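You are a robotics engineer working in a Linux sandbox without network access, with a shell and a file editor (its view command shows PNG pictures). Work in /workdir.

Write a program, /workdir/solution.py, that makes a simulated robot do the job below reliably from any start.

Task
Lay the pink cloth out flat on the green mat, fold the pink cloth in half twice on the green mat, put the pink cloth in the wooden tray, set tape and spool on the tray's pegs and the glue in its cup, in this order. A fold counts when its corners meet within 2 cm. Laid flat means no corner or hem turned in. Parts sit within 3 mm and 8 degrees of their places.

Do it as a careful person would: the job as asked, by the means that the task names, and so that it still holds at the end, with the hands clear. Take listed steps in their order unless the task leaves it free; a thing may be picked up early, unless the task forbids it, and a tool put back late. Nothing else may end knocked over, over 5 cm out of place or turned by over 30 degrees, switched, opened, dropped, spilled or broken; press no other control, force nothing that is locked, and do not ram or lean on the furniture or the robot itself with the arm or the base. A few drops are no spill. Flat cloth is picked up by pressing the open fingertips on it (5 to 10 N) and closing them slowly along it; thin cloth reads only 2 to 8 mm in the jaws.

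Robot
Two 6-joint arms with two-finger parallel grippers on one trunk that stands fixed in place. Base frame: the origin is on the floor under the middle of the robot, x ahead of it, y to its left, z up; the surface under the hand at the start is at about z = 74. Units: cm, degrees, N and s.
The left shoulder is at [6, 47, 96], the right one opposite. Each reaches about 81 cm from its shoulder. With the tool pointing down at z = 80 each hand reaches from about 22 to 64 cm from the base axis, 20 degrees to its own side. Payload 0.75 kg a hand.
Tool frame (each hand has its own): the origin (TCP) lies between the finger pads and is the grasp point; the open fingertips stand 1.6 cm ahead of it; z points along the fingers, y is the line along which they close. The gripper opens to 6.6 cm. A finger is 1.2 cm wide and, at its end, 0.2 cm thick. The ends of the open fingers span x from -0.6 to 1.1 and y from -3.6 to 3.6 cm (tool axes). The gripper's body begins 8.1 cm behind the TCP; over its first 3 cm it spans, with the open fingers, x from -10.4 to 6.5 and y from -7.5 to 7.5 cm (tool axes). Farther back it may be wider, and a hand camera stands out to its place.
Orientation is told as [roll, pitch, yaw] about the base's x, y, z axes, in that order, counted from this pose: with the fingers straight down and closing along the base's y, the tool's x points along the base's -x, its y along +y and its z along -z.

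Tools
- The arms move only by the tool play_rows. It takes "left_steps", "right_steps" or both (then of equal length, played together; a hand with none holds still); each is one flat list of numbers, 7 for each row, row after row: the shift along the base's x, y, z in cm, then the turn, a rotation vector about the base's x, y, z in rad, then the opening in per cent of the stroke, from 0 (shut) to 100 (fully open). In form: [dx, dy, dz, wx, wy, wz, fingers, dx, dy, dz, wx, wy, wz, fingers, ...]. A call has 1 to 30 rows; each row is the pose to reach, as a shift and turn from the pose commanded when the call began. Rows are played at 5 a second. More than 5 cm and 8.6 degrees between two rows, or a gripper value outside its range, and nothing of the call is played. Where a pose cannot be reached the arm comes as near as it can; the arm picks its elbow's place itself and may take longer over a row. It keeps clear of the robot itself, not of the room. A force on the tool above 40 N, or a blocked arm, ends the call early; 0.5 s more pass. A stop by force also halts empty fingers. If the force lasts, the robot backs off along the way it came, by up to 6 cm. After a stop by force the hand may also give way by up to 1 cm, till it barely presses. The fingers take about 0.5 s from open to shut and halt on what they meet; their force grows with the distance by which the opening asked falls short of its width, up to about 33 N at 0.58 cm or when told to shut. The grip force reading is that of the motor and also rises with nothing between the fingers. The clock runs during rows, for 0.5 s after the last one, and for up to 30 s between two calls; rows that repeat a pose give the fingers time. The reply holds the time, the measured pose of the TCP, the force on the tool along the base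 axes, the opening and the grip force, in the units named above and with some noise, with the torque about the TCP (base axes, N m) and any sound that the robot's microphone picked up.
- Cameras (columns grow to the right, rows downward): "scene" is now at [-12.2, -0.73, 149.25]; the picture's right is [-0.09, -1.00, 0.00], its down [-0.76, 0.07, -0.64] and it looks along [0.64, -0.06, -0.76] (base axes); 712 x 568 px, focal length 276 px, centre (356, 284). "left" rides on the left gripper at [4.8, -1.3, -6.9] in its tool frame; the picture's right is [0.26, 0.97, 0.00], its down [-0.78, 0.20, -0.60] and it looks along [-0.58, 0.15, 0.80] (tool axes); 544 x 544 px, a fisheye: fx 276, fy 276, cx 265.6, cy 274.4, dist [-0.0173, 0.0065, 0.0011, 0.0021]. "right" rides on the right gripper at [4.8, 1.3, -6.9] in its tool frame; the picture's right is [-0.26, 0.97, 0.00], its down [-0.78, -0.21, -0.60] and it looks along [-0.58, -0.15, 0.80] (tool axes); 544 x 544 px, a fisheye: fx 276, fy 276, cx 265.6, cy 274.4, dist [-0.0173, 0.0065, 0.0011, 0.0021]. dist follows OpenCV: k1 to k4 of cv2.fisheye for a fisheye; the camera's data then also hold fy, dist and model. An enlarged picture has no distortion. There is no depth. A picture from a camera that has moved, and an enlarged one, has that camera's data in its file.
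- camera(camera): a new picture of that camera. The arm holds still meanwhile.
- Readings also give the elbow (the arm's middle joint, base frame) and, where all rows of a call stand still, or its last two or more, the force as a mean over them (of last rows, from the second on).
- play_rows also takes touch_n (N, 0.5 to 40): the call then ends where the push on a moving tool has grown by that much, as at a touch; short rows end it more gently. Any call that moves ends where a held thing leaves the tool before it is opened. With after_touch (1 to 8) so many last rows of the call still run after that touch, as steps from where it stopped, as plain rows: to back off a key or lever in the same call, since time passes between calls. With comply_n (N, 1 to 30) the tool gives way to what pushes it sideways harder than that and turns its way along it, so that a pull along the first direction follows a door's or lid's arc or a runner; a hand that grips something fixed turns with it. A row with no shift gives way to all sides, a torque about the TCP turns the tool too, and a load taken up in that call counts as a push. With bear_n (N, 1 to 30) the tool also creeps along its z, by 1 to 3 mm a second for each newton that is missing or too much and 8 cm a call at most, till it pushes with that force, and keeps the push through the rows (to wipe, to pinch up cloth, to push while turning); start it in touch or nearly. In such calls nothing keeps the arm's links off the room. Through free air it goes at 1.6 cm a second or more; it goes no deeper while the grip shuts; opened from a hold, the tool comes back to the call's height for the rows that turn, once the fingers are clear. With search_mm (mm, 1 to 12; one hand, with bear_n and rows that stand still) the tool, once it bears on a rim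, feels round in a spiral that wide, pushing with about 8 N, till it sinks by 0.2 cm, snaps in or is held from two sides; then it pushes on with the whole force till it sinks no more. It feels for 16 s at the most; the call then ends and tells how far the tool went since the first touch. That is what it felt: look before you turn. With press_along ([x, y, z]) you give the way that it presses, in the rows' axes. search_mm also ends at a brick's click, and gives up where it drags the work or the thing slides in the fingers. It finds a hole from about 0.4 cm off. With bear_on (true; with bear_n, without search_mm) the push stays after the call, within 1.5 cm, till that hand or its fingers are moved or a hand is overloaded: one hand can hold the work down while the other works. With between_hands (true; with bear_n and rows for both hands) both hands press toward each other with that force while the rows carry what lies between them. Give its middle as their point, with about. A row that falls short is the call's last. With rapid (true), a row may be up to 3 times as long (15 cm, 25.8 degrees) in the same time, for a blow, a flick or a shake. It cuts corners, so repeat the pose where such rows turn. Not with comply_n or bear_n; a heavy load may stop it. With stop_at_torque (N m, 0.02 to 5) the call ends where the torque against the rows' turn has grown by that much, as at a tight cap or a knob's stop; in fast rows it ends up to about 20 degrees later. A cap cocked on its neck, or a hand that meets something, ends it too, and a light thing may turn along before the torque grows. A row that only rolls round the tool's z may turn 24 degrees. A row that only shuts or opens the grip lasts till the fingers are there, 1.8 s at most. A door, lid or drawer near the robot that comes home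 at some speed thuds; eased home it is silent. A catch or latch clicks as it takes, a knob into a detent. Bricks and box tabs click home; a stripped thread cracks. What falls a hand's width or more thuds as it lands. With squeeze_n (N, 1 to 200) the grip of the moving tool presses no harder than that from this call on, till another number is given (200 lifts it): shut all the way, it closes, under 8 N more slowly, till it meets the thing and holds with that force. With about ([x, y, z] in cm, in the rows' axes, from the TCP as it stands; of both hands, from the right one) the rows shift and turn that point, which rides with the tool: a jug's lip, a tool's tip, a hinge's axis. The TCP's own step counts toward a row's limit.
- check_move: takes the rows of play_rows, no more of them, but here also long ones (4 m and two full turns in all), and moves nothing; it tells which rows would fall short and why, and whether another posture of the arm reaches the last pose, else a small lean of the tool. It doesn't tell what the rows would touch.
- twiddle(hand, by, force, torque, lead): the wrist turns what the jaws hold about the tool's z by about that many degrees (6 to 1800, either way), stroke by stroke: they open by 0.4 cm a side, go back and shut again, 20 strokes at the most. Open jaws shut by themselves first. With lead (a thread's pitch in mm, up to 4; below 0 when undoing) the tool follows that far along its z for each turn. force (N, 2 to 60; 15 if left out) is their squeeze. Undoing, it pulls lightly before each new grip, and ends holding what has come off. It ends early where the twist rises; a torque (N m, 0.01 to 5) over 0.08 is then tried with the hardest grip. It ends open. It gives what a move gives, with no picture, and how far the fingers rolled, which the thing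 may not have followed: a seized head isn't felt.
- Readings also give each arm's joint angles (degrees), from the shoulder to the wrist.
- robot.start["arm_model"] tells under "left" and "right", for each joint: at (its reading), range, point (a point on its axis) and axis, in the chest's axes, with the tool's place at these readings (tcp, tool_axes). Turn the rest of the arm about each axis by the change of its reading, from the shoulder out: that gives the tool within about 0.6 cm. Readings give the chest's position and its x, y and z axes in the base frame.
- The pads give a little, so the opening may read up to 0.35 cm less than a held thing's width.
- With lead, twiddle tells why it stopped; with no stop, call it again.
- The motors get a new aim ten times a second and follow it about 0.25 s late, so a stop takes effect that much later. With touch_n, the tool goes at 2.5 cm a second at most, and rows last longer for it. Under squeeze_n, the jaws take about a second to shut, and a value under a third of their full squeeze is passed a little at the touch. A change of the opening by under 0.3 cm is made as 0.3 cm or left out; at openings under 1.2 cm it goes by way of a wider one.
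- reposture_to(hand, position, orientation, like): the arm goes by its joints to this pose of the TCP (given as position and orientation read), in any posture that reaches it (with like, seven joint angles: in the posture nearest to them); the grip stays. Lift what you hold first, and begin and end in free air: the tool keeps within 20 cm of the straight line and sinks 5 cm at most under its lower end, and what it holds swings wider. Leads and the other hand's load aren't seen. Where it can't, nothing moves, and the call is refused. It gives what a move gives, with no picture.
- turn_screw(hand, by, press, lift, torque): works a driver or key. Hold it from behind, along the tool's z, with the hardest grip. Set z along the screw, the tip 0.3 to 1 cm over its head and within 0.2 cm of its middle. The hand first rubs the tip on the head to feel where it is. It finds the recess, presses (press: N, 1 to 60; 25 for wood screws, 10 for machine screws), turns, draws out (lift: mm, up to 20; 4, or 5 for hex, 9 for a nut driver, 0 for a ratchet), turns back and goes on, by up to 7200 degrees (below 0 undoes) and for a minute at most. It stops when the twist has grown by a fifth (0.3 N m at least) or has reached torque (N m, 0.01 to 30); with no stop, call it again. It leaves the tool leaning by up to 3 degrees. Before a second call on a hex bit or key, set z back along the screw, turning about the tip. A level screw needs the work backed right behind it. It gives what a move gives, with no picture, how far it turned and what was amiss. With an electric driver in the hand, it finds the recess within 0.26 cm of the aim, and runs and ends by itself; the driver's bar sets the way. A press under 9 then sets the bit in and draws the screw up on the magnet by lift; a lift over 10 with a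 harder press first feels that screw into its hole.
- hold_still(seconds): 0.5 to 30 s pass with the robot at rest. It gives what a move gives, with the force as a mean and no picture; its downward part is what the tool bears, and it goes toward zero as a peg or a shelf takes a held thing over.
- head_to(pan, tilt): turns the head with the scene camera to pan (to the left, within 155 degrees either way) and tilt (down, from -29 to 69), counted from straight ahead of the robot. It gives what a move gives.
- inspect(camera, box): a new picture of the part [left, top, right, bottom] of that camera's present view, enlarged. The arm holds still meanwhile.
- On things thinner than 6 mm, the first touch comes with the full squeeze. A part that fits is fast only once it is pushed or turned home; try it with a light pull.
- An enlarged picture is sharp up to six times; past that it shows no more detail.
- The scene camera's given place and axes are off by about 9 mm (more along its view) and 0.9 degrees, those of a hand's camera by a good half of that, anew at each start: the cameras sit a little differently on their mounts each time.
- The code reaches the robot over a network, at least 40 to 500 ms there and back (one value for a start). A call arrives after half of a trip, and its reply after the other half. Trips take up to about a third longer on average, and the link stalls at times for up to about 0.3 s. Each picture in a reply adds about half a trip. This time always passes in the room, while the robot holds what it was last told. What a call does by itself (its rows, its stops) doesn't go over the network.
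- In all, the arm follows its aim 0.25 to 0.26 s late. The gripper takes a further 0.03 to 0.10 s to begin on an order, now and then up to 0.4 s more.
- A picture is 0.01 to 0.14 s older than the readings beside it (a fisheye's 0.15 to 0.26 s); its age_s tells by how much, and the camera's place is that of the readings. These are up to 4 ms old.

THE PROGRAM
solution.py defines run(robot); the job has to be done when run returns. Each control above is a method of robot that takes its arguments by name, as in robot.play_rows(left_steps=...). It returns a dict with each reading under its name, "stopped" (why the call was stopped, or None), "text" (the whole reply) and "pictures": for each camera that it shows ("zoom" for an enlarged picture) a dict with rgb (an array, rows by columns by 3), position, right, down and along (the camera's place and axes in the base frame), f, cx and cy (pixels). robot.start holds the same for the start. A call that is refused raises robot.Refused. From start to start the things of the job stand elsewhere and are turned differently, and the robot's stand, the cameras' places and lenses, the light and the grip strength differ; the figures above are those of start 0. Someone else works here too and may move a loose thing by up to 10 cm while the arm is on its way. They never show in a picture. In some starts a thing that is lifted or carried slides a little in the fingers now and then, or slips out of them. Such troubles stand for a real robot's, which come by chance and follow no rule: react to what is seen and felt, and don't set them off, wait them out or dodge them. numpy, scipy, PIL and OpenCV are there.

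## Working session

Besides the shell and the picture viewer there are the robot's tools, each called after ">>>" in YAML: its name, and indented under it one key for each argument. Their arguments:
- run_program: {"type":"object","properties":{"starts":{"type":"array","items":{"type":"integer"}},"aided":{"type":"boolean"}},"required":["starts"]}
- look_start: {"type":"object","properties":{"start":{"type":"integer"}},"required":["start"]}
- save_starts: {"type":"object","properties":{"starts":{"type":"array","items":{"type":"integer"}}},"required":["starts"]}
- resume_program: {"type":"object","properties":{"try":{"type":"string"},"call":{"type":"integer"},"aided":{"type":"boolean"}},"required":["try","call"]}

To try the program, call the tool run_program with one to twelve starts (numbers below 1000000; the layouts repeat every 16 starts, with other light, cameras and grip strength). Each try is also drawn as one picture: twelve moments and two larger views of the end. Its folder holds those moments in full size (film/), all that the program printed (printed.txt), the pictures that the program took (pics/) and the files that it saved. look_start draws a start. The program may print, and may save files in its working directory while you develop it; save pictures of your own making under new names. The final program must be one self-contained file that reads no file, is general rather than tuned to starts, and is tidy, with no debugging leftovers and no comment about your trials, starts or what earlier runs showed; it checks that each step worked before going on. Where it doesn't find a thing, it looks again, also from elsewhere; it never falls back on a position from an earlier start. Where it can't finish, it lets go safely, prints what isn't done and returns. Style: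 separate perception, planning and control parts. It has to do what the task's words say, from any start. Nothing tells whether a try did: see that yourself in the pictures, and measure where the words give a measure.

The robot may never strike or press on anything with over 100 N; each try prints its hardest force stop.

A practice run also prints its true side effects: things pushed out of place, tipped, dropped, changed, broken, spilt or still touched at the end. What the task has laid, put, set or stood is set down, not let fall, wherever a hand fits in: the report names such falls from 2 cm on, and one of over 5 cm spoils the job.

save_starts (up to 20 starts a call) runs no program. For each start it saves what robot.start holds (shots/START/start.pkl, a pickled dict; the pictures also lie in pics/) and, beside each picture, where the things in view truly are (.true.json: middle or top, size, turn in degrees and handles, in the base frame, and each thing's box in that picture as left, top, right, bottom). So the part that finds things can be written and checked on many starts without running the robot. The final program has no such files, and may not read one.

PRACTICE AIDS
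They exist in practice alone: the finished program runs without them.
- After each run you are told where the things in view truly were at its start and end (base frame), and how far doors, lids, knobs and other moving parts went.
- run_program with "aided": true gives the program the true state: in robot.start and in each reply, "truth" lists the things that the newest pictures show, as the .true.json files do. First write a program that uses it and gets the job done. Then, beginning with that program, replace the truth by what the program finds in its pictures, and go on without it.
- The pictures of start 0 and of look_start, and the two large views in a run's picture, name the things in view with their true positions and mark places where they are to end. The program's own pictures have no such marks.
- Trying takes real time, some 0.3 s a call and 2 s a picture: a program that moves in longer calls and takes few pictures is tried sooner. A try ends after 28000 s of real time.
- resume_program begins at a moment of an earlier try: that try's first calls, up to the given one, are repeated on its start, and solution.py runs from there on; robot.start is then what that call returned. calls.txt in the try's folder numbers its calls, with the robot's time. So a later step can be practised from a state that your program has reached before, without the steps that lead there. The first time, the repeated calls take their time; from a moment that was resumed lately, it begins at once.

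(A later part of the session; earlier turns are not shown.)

```bash
cd /workdir; wc -l src/*.py dev/*.py; cat runs/044_start6/log.txt | tail -60
```

```text
   293 src/10_base.py
   119 src/20_cloth_vision.py
   165 src/30_part_vision.py
   151 src/40_arm.py
    96 src/50_plan.py
    57 src/55_part_plan.py
   271 src/60_control.py
   258 src/70_spread.py
   127 src/90_parts.py
    35 dev/a1.py
    16 dev/a2.py
    42 dev/a3.py
    61 dev/a4.py
    16 dev/a5.py
    17 dev/a6.py
    11 dev/b1.py
    17 dev/brief.py
    35 dev/cam.py
    24 dev/e1.py
    30 dev/e2.py
    20 dev/e3.py
    22 dev/e4.py
    40 dev/grid.py
    15 dev/h1.py
    92 dev/harness.py
    33 dev/hooks.py
    79 dev/lib0.py
    11 dev/load.py
     9 dev/m1.py
    40 dev/mock.py
    13 dev/mont.py
    12 dev/p1.py
     4 dev/p2.py
     2 dev/r1.py
    27 dev/r2.py
    64 dev/r3.py
   261 dev/r4.py
   195 dev/r5.py
    24 dev/t1.py
    28 dev/t2.py
    25 dev/t3.py
    18 dev/t4.py
    21 dev/t5.py
    18 dev/t6.py
  2914 total
[29 49s]      go z 76.71 err [-0.04  0.09 -0.1 ] F [-5.1, -1.9, 2.2] w 5.24
[30 50s]      go z 76.71 err [ 0.07 -0.12  0.01] F [-4.3, -1.3, 2.5] w 5.22
[31 52s]      go z 76.71 err [-0.03  0.13 -0.03] F [-6.4, -1.6, 2.9] w 5.22
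[32 54s]      sink None [ 0.13  0.11 -1.11] [-3.3, 0.1, 3.8] 5.22
[33 54s]    tray (array([0.06, 0.04]), np.float64(0.0))
[33 54s]    fit tape d003_tape.jpg moved [-0.02 -0.02 -0.02] axis [1.08 0.  ] share 0.89 local [0.06 0.06] z 75.51 truth ([38.8, -38.8, 76.3], 1)
[34 56s]      go z 74.58 err [-0.09 -0.07  0.07] F [2.6, 0.3, 6.7] w 5.22
[34 56s]   inserted True
[36 58s]      go z 77.70 err [-0.07  0.06  0.16] F [-1.1, 0.4, -5.4] w 6.60
[38 61s] SURVEY [('tape', array([-0.07, -0.1 ]), ([38.6, -38.9, 75.3], 0)), ('spool', array([-7.93, -0.2 ]), ([30.6, -47.2, 76.0], 0)), ('glue', array([-9.83, -7.4 ]), ([28.7, -62.5, 78.7], 0))]
[38 61s]   grasp spool Place(p=array([ 32.12, -45.78,  74.6 ]), heading=0, tilt=0, roll=0.0) clear 4.20
[40 65s]    fit spool d004_spool.jpg moved [-0.58  0.47 -0.  ] axis [-0.02  0.01] share 0.52 local [-8.49  0.28] z 74.00 truth ([30.6, -47.2, 76.0], 0)
[41 67s]      go z 78.50 err [ 0.16 -0.05  0.11] F [-4.9, 0.5, 2.1] w 5.50
[42 69s]      go z 78.50 err [0.06 0.15 0.01] F [-5.4, 0.0, 1.1] w 5.50
[43 70s]      go z 74.60 err [-0.29 -0.11 -0.04] F [1.6, 0.0, 3.3] w 5.50
[44 72s]   picked 3.64 Hold(foot=array([-0.39,  0.  ,  0.51]), axis=array([ 0.01,  0.  , -1.  ]))
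[46 74s]    tray (array([-0.67,  0.18]), np.float64(-0.13))
[46 74s]    fit spool d005_spool.jpg moved [ 0.05 -0.    0.07] axis [-1.23  0.05] share 0.65 local [ 0.73 -0.29] z 78.05 truth ([39.4, -47.3, 80.1], 0)
[47 77s]      go z 78.25 err [0.22 0.06 0.01] F [-5.4, -0.6, 2.0] w 3.64
[48 79s]      go z 78.25 err [ 0.06 -0.07  0.03] F [-5.5, -0.9, 0.5] w 3.64
[49 80s]      go z 78.25 err [-0.05  0.08  0.06] F [-5.9, -0.7, 2.0] w 3.64
[50 82s]      go z 78.25 err [-0.03  0.06 -0.11] F [-6.4, 0.1, 2.0] w 3.64
[51 84s]      sink None [ 0.19 -0.   -1.14] [-3.1, 0.0, 2.2] 3.64
[52 84s]    tray (array([0.08, 0.02]), np.float64(-0.04))
[52 84s]    fit spool d006_spool.jpg moved [-0.01  0.01 -0.05] axis [-0.43  0.05] share 0.70 local [ 0.1  -0.03] z 76.62 truth ([38.8, -47.0, 78.6], 1)
[53 86s]      go z 75.00 err [-0.31 -0.07  0.04] F [-0.6, 0.6, 5.3] w 3.64
[53 86s]   inserted True
[55 89s]      go z 80.26 err [0.2  0.19 0.16] F [-0.2, -0.2, -4.3] w 5.54
[57 91s] SURVEY [('tape', array([-0.02, -0.1 ]), ([38.4, -38.9, 75.3], 0)), ('spool', array([-0.08,  0.05]), ([38.4, -47.1, 76.5], 0)), ('glue', array([-9.52, -7.4 ]), ([28.7, -62.5, 78.7], 0))]
[57 91s]   grasp glue Place(p=array([ 30.55, -61.02,  77.  ]), heading=0, tilt=0, roll=0.0) clear 5.05
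[59 95s]    fit glue d007_glue.jpg moved [-0.53  0.2  -0.  ] axis [0.   0.01] share 0.29 local [-10.05  -7.19] z 74.00 truth ([28.7, -62.5, 78.7], 0)
[59 95s] setting: the glue is not where it was
[62 99s] SURVEY [('tape', array([-0.03, -0.1 ]), ([38.4, -38.9, 75.3], 0)), ('spool', array([-0.08,  0.05]), ([38.4, -47.1, 76.5], 0)), ('glue', array([-9.51, -7.41]), ([28.7, -62.5, 78.7], 0))]
[62 99s]   grasp glue Place(p=array([ 30.55, -61.02,  77.  ]), heading=0, tilt=0, roll=0.0) clear 5.05
[64 103s]    fit glue d008_glue.jpg moved [-0.51  0.34 -0.  ] axis [0.   0.01] share 0.29 local [-10.02  -7.06] z 74.00 truth ([28.7, -62.5, 78.7], 0)
[64 103s] setting: the glue is not where it was
[67 107s] SURVEY [('tape', array([-0.04, -0.09]), ([38.4, -38.9, 75.3], 0)), ('spool', array([-0.08,  0.05]), ([38.4, -47.1, 76.5], 0)), ('glue', array([-9.51, -7.41]), ([28.7, -62.5, 78.7], 0))]
[67 107s]   grasp glue Place(p=array([ 30.55, -61.02,  77.  ]), heading=0, tilt=0, roll=0.0) clear 5.05
[69 111s]    fit glue d009_glue.jpg moved [-0.47  0.39  0.  ] axis [0.   0.01] share 0.30 local [-9.97 -7.01] z 74.00 truth ([28.7, -62.5, 78.7], 0)
[69 111s] setting: the glue is not where it was
[72 115s] SURVEY [('tape', array([-0.03, -0.09]), ([38.4, -38.9, 75.3], 0)), ('spool', array([-0.07,  0.04]), ([38.4, -47.1, 76.5], 0)), ('glue', array([-9.52, -7.41]), ([28.7, -62.5, 78.7], 0))]
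[72 115s]   grasp glue Place(p=array([ 30.55, -61.02,  77.  ]), heading=0, tilt=0, roll=0.0) clear 5.05
[74 119s]    fit glue d010_glue.jpg moved [-0.47  0.39 -0.  ] axis [0.   0.01] share 0.32 local [-9.98 -7.01] z 74.00 truth ([28.7, -62.5, 78.7], 0)
[74 119s] setting: the glue is not where it was
[77 123s] SURVEY [('tape', array([-0.02, -0.1 ]), ([38.4, -38.9, 75.3], 0)), ('spool', array([-0.08,  0.05]), ([38.4, -47.1, 76.5], 0)), ('glue', array([-9.52, -7.4 ]), ([28.7, -62.5, 78.7], 0))]
[77 123s]   grasp glue Place(p=array([ 30.55, -61.02,  77.  ]), heading=0, tilt=0, roll=0.0) clear 5.05
[79 127s]    fit glue d011_glue.jpg moved [-0.5  0.3 -0. ] axis [0.   0.01] share 0.28 local [-10.01  -7.09] z 74.00 truth ([28.7, -62.5, 78.7], 0)
[79 127s] setting: the glue is not where it was
[80 128s] Traceback (most recent call last):
  File "solution.py", line 1630, in run
    try: _run(_Robot(robot))
         ~~~~^^^^^^^^^^^^^^^
  File "solution.py", line 1541, in run
    Setter(rig).run()
    ~~~~~~~~~~~~~~~^^
  File "solution.py", line 1470, in run
    raise Trouble("not all parts are in their places")
<run_path>.Trouble: not all parts are in their places

[80 128s] real time 110
```

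```bash
cd /workdir; cat src/10_base.py src/20_cloth_vision.py
```

```text
"""Spread, fold and stow a cloth, then set tape, spool and glue on the tray's fittings.

Parts: geometry, perception, arm model, planning, control, and the steps of the job.
Units are cm, degrees and N in the base frame; joint angles are in radians.
"""
import copy
import itertools
import math
from typing import NamedTuple

import cv2
import numpy as np
from scipy.optimize import least_squares
from scipy.spatial.transform import Rotation

SIDES = ("left", "right")
OTHER = {"left": "right", "right": "left"}
SIGN = {"left": 1.0, "right": -1.0}
UP = np.array([0.0, 0.0, 1.0])

TABLE_Z = 74.0
MAT_Z = 74.2
MAT_HALF = 23.0                  # the mat's lines are 2 cm apart and end 2 cm inside its edge
CLOTH = 35.0                     # the side of the square cloth
STROKE = 6.6
TIP_AHEAD = 1.6                  # from the TCP to the fingertips
TIP_CORNER_X = 0.93              # tool x of the fingertip corner that the hand camera sees
TIPS = np.array([0.35, 0.0, TIP_AHEAD])
TOOL_DOWN = np.diag([-1.0, 1.0, -1.0])


class Trouble(Exception):
    """A step did not go as planned and has to be looked at again."""


# ======================================================================== geometry

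def norm(v):
    return float(np.linalg.norm(v))


def unit(v):
    return np.asarray(v, float) / max(norm(v), 1e-9)


def wrap(angle, period=360.0):
    return (angle + period / 2) % period - period / 2


def bearing(v):
    return math.degrees(math.atan2(v[1], v[0]))


def toward(angle):
    return np.array([math.cos(math.radians(angle)), math.sin(math.radians(angle))])


def cross2(a, b):
    return a[..., 0] * b[..., 1] - a[..., 1] * b[..., 0]


def at(xy, z):
    return np.array([xy[0], xy[1], z], float)


def turn(axes, angles):
    return Rotation.from_euler(axes, angles, degrees=True).as_matrix()


def turn_by(vector):
    return Rotation.from_rotvec(vector).as_matrix()


def turn_vector(matrix):
    return Rotation.from_matrix(matrix).as_rotvec()


class Frame(NamedTuple):
    """A place and heading on the table."""
    origin: np.ndarray
    yaw: float

    def to_base(self, local):
        return np.asarray(local, float) @ turn("z", self.yaw)[:2, :2].T + self.origin

    def to_local(self, xy):
        return (np.asarray(xy, float)[..., :2] - self.origin) @ turn("z", self.yaw)[:2, :2]


class View:
    """A picture with its camera's lens and pose."""

    def __init__(self, picture):
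        self.rgb = np.ascontiguousarray(picture["rgb"])
        self.p = np.array(picture["position"], float)
        axes = np.array([picture["right"], picture["down"], picture["along"]], float).T
        self.R = Rotation.from_matrix(axes).as_matrix()
        self.f = float(picture["f"])
        self.centre = np.array([picture["cx"], picture["cy"]], float) - 0.5
        fisheye = picture.get("model") == "fisheye"
        self.lens = [*np.asarray(picture["dist"], float)[::-1], 1.0] if fisheye else None

    def posed(self, p, R):
        view = copy.copy(self)
        view.p, view.R = p, R
        return view

    def rays(self, pixels):
        m = (np.asarray(pixels, float) - self.centre) / self.f
        radius = np.maximum(np.linalg.norm(m, axis=-1, keepdims=True), 1e-9)
        angle = np.arctan(radius)
        if self.lens is not None:
            for _ in range(8):
                angle = radius / np.polyval(self.lens, angle * angle)
        return np.concatenate([m / radius * np.sin(angle), np.cos(angle)], -1) @ self.R.T

    def on_level(self, pixels, z):
        rays = self.rays(pixels)
        return (self.p + rays * ((z - self.p[2]) / np.minimum(rays[..., 2:], -1e-3)))[..., :2]

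    def pixels(self, points):
        q = (np.asarray(points, float) - self.p) @ self.R
        if self.lens is None:
            return q[..., :2] / np.maximum(q[..., 2:], 1e-3) * self.f + self.centre
        radius = np.maximum(np.linalg.norm(q[..., :2], axis=-1, keepdims=True), 1e-9)
        angle = np.arctan2(radius, q[..., 2:])
        return q[..., :2] / radius * angle * np.polyval(self.lens, angle * angle) * self.f + self.centre

    def shows(self, points):
        """Which points lie within the picture, and within a fisheye's circle."""
        pixels = self.pixels(points)
        inside = np.all((pixels > 4) & (pixels < np.array(self.rgb.shape[1::-1]) - 5), -1)
        return inside & (self.lens is None or np.linalg.norm(pixels - self.centre, axis=-1) < 1.05 * self.f)

    def sample(self, image, points):
        uv = self.pixels(points).astype(np.float32)
        return cv2.remap(image, uv[..., 0], uv[..., 1], cv2.INTER_LINEAR)


class TopView:
    """A square of one level, redrawn from above: far is up and left is left."""

    def __init__(self, view, centre, half, z, cell=0.1):
        self.corner, self.cell = np.asarray(centre[:2], float) + half, cell
        steps = np.arange(int(2 * half / cell)) * cell
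        x, y = np.meshgrid(self.corner[0] - steps, self.corner[1] - steps, indexing="ij")
        self.points = np.stack([x, y, np.full_like(x, z)], -1)
        self.rgb = view.sample(view.rgb, self.points)

    def to_base(self, pixels):
        return self.corner - np.asarray(pixels, float)[..., ::-1] * self.cell

    def to_pixels(self, xy):
        return ((self.corner - np.asarray(xy, float)[..., :2]) / self.cell)[..., ::-1]


# ======================================================================== perception: mat and fingers

def colour_mask(rgb, hues, saturation, value, blur=1.0):
    """Pixels with a hue (0 to 180, may wrap round) in this range and enough colour and light."""
    h, s, v = cv2.split(cv2.cvtColor(cv2.GaussianBlur(rgb, (0, 0), blur), cv2.COLOR_RGB2HSV))
    within = (h.astype(int) - hues[0]) % 180 <= (hues[1] - hues[0]) % 180
    return (within & (s >= saturation) & (v >= value)).astype(np.uint8)


def disc(size):
    return cv2.getStructuringElement(cv2.MORPH_ELLIPSE, (size, size))


def largest_contour(mask):
    contours, _ = cv2.findContours(mask, cv2.RETR_EXTERNAL, cv2.CHAIN_APPROX_NONE)
    return max(contours, key=cv2.contourArea) if contours else None


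def mat_mask(rgb):
    return cv2.morphologyEx(colour_mask(rgb, (66, 95), 45, 35, 1.5), cv2.MORPH_CLOSE, disc(5))


def line_points(rgb):
    """Points on the mat's bright lines, with the lines' directions, in pixels."""
    light = np.log(cv2.GaussianBlur(rgb[..., :2].astype(np.float32).sum(2), (0, 0), 1.3) + 8)
    gx, gy = (cv2.Sobel(light, cv2.CV_32F, *order) / 8 for order in ((1, 0), (0, 1)))
    xx, xy, yy = (cv2.Sobel(light, cv2.CV_32F, *order) / 4 for order in ((2, 0), (1, 1), (0, 2)))
    spread = np.hypot((xx - yy) / 2, xy)
    across, along = (xx + yy) / 2 - spread, (xx + yy) / 2 + spread
    angle = 0.5 * np.arctan2(-2 * xy, yy - xx)
    offset = -(gx * np.cos(angle) + gy * np.sin(angle)) / np.minimum(across, -1e-6)
    crest = (across < -0.008) & (np.abs(along) < -0.25 * across) & (np.abs(offset) < 0.55)
    v, u = np.nonzero(crest & (cv2.erode(mat_mask(rgb), disc(11)) > 0))
    keep = slice(None, None, max(1, len(u) // 2000))
    v, u = v[keep], u[keep]
    normal = np.c_[np.cos(angle[v, u]), np.sin(angle[v, u])]
    return np.c_[u, v] + normal * offset[v, u][:, None], normal[:, ::-1] * [1, -1]


def fit_grid(view, yaw, rough):
    """Camera pose from the mat's lines.

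    Returns the camera's axes in the mat's frame, its place over the mat's middle modulo the
    2 cm pitch, and its height; None if too few lines fit. With rough, the given axes may be
    several degrees off.
    """
    pixels, tangents = line_points(view.rgb)
    to_mat = turn("z", -yaw)
    rays = view.rays(pixels) @ to_mat.T
    planes = np.cross(rays, view.rays(pixels + tangents) @ to_mat.T)
    steep = rays[:, 2] < -0.4
    rays, planes = rays[steep], planes[steep] / np.linalg.norm(planes[steep], axis=1, keepdims=True)
    if len(rays) < 150:
        return None

    def slant(w):
        turned = planes @ turn_by(w).T
        return turned[:, :2][np.arange(len(turned)), np.abs(turned[:, :2]).argmin(1)]

    w = np.zeros(3)
    for scale in (0.1, 0.03) if rough else ():
        w = least_squares(lambda w: np.r_[slant(w), 0.3 * w], w, loss="cauchy", f_scale=scale).x
    straight = np.abs(slant(w)) < 0.12
    axis = np.abs((planes @ turn_by(w).T)[straight, :2]).argmax(1)
    rays = rays[straight]
    if min(axis.sum(), (1 - axis).sum()) < 50:
        return None
    weight = rays[:, 2] ** 2

    def slopes(w):
        turned = rays @ turn_by(w).T
        return turned[np.arange(len(rays)), axis] / -turned[:, 2]

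    def misses(x):
        return wrap(x[5] * slopes(x[:3]) + x[3:5][axis] + 1.0, 2.0) * weight

    height = view.p[2] - MAT_Z
    heights = height + np.arange(-1.0, 1.0, 0.015) * (2.5 + 0.03 * height)
    waves = np.exp(1j * np.pi * heights[:, None] * slopes(w)) * weight
    sums = np.stack([waves[:, axis == k].sum(1) for k in (0, 1)], 1)
    best = np.abs(sums).sum(1).argmax()
    x = np.r_[w, 1.0 - np.angle(sums[best]) / np.pi, heights[best]]
    for scale in (0.2, 0.05):
        x = least_squares(misses, x, loss="cauchy", f_scale=scale).x
    if np.mean(np.abs(misses(x)) / weight < 0.15) < 0.8:
        return None
    return turn_by(x[:3]) @ to_mat @ view.R, x[3:5], x[5]


def find_mat(view):
    """The mat's frame, from its far and side edges: the robot may hide the near one."""
    top = TopView(view, (50.0, 0.0), 60.0, MAT_Z, 0.15)
    contour = largest_contour(cv2.morphologyEx(mat_mask(top.rgb), cv2.MORPH_OPEN, disc(15)))
    if contour is None or cv2.contourArea(contour) * top.cell ** 2 < 1.5 * MAT_HALF ** 2:
        return None
    edge = top.to_base(contour[:, 0]).astype(np.float32)
    box = cv2.boxPoints(cv2.minAreaRect(edge))
    axes = Frame(np.zeros(2), wrap(bearing(box[1] - box[0]), 90.0))
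    local = axes.to_local(edge)
    middle = [local[:, 0].max() - MAT_HALF, (local[:, 1].max() + local[:, 1].min()) / 2]
    return Frame(axes.to_base(middle), axes.yaw)


def locate_on_mat(view, mat):
    """The view with the camera pose that the mat's lines and edges give, or None."""
    fit = fit_grid(view, mat.yaw, rough=True)
    if fit is None:
        return None
    R, phase, height = fit
    guess = mat.to_local(view.p)
    guess = guess + wrap(phase - guess, 2.0)
    pixels = np.mgrid[4:view.rgb.shape[1]:4, 4:view.rgb.shape[0]:4].reshape(2, -1).T
    green = mat_mask(view.rgb)[pixels[:, 1], pixels[:, 0]] > 0
    lit = green | (view.rgb[pixels[:, 1], pixels[:, 0]].max(1) > 45)
    ground = view.posed(at(guess, height), R).on_level(pixels[lit], 0.0)
    shifts = np.array(list(itertools.product((-4.0, -2.0, 0.0, 2.0, 4.0), repeat=2)))
    wrong = [np.sum((np.abs(ground + s).max(1) < MAT_HALF) != green[lit]) + 3 * s @ s for s in shifts]
    place = mat.to_base(guess + shifts[np.argmin(wrong)])
    return view.posed(at(place, MAT_Z + height), turn("z", mat.yaw) @ R)


def find_fingertips(view):
    """Pixels of the two open fingertips' corners; the view is posed in the tool frame."""
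    light = np.log(cv2.GaussianBlur(view.rgb[..., 1], (0, 0), 0.8).astype(np.float32) + 12)
    light = np.clip((light - 2.4) * 80, 0, 255).astype(np.uint8)
    tips = []
    for sign in (-1, 1):
        corner = np.array([TIP_CORNER_X, sign * STROKE / 2, TIP_AHEAD])
        start = view.pixels(corner).round().astype(int) - 55
        window = light[start[1]:start[1] + 110, start[0]:start[0] + 110]
        _, dark = cv2.threshold(window, 0, 1, cv2.THRESH_BINARY_INV + cv2.THRESH_OTSU)
        edge = largest_contour(dark)[:, 0] + start
        outward = unit(view.pixels(corner + [0.1, -0.05 * sign, 0.05]) - view.pixels(corner))
        reach = edge @ outward
        tips.append(edge[reach > reach.max() - 1.0].mean(0) + 1.5 * outward)
    return np.array(tips)


# ======================================================================== perception: cloth

CLOTH_Z = MAT_Z + 0.3


class Corner(NamedTuple):
    xy: np.ndarray
    inward: np.ndarray
    angle: float


def cloth_mask(rgb):
    return cv2.morphologyEx(colour_mask(rgb, (156, 3), 45, 70), cv2.MORPH_OPEN, disc(3))


class Outline:
    """The cloth's silhouette on the table, as evenly spaced points, counter-clockwise."""
    PITCH = 0.2

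    def __init__(self, points):
        if cv2.contourArea(points.astype(np.float32), oriented=True) < 0:
            points = points[::-1]
        loop = np.vstack([points, points[:1]])
        run = np.r_[0.0, np.cumsum(np.linalg.norm(np.diff(loop, axis=0), axis=1))]
        steps = np.arange(0.0, run[-1], self.PITCH)
        self.points = np.c_[np.interp(steps, run, loop[:, 0]), np.interp(steps, run, loop[:, 1])]
        self.area = cv2.contourArea(self.points.astype(np.float32))
        self.middle = cv2.minAreaRect(self.points.astype(np.float32))[0] * np.ones(2)

    def depth(self, xy):
        """How far inside the outline a point lies; below zero outside."""
        return cv2.pointPolygonTest(self.points.astype(np.float32), (float(xy[0]), float(xy[1])), True)

    def legs(self, length):
        k = int(length / self.PITCH)
        return np.roll(self.points, -k, 0) - self.points, np.roll(self.points, k, 0) - self.points

    def angles(self, length):
        ahead, behind = self.legs(length)
        return np.degrees(np.arctan2(cross2(ahead, behind), (ahead * behind).sum(1))) % 360.0

    def corner_at(self, index):
        ahead = self.legs(3.5)[0][index]
        angle = self.angles(3.5)[index]
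        return Corner(self.points[index], toward(bearing(ahead) + angle / 2), angle)

    def corners(self, widest=135.0):
        angles = (self.angles(1.2) + self.angles(2.6)) / 2
        least = np.min([np.roll(angles, k) for k in range(-10, 11)], 0)
        return [self.corner_at(i) for i in np.nonzero((angles == least) & (angles < widest))[0]]

    def farthest(self, score):
        """The corner at the point with the highest score."""
        return self.corner_at(int(np.argmax(score(self.points))))


def trace(top, mask):
    contour = largest_contour(mask)
    if contour is None or cv2.contourArea(contour) * top.cell ** 2 < 40.0:
        return None
    return Outline(top.to_base(cv2.approxPolyDP(contour, 1.0, True)[:, 0]))


def find_cloth(view, centre, half):
    top = TopView(view, centre, half, CLOTH_Z)
    return trace(top, cloth_mask(top.rgb))


def refine_cloth(outline, view, sees):
    """The outline, redrawn from a closer view at those points that this view sees."""
    top = TopView(view, outline.middle, 36.0, CLOTH_Z)
    known = cv2.fillPoly(np.zeros(top.rgb.shape[:2], np.uint8), [top.to_pixels(outline.points).round().astype(int)], 1)
    return trace(top, cv2.morphologyEx(np.where(sees(top.points), cloth_mask(top.rgb), known), cv2.MORPH_OPEN, disc(3)))


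class Hem(NamedTuple):
    """Two corners that look like the ends of one hem; the cloth lies to the left of the way between them."""
    first: Corner
    second: Corner
    doubt: float


def find_hems(outline):
    hems = []
    for first, second in itertools.permutations(outline.corners(), 2):
        chord = second.xy - first.xy
        outside = cross2(outline.points - first.xy, unit(chord)).max()
        slants = (wrap(bearing(first.inward) - bearing(chord) - 45.0),
                  wrap(bearing(second.inward) - bearing(chord) - 135.0))
        inside = -outline.depth(first.xy + chord / 2)
        if CLOTH - 11.0 < norm(chord) < CLOTH + 2.5 and max(outside, inside) < 4.5 and max(np.abs(slants)) < 45.0:
            doubt = (abs(norm(chord) - CLOTH) + outside + max(inside, 0.0) + sum(np.abs(slants)) / 15.0
                     + (abs(first.angle - 90.0) + abs(second.angle - 90.0)) / 15.0)
            hems.append(Hem(first, second, doubt))
    return sorted(hems, key=lambda hem: hem.doubt)


class Sheet:
    """An outline taken as a rectangle that lies square to the mat."""
    DIAGONALS = np.array([[1, 1], [-1, 1], [-1, -1], [1, -1]])

    def __init__(self, outline, mat):
        self.outline = outline
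        local = mat.to_local(outline.points)
        ends = [int(np.argmax(local @ way)) for way in self.DIAGONALS]
        self.corners = [outline.corner_at(i) for i in ends]      # far left, near left, near right, far right
        points = outline.points[ends]
        chords = np.roll(points, -1, 0) - points
        self.sides = np.linalg.norm(chords, axis=1)
        self.diagonals = np.linalg.norm(points[:2] - points[2:], axis=1)
        hems = np.split(np.roll(outline.points, -ends[0], 0), (np.array(ends[1:]) - ends[0]) % len(local))
        self.dents = np.array([cross2(unit(c), h - p).max(initial=0.0) for c, h, p in zip(chords, hems, points)])
        self.margin = MAT_HALF - np.abs(local).max()
        self.cover = outline.area / CLOTH ** 2

    def is_flat(self):
        return (self.cover > 0.93 and self.sides.min() > CLOTH - 2.5 and self.dents.max() < 1.8
                and self.diagonals.min() > CLOTH * math.sqrt(2) - 2.8 and self.margin > 0.0)
```

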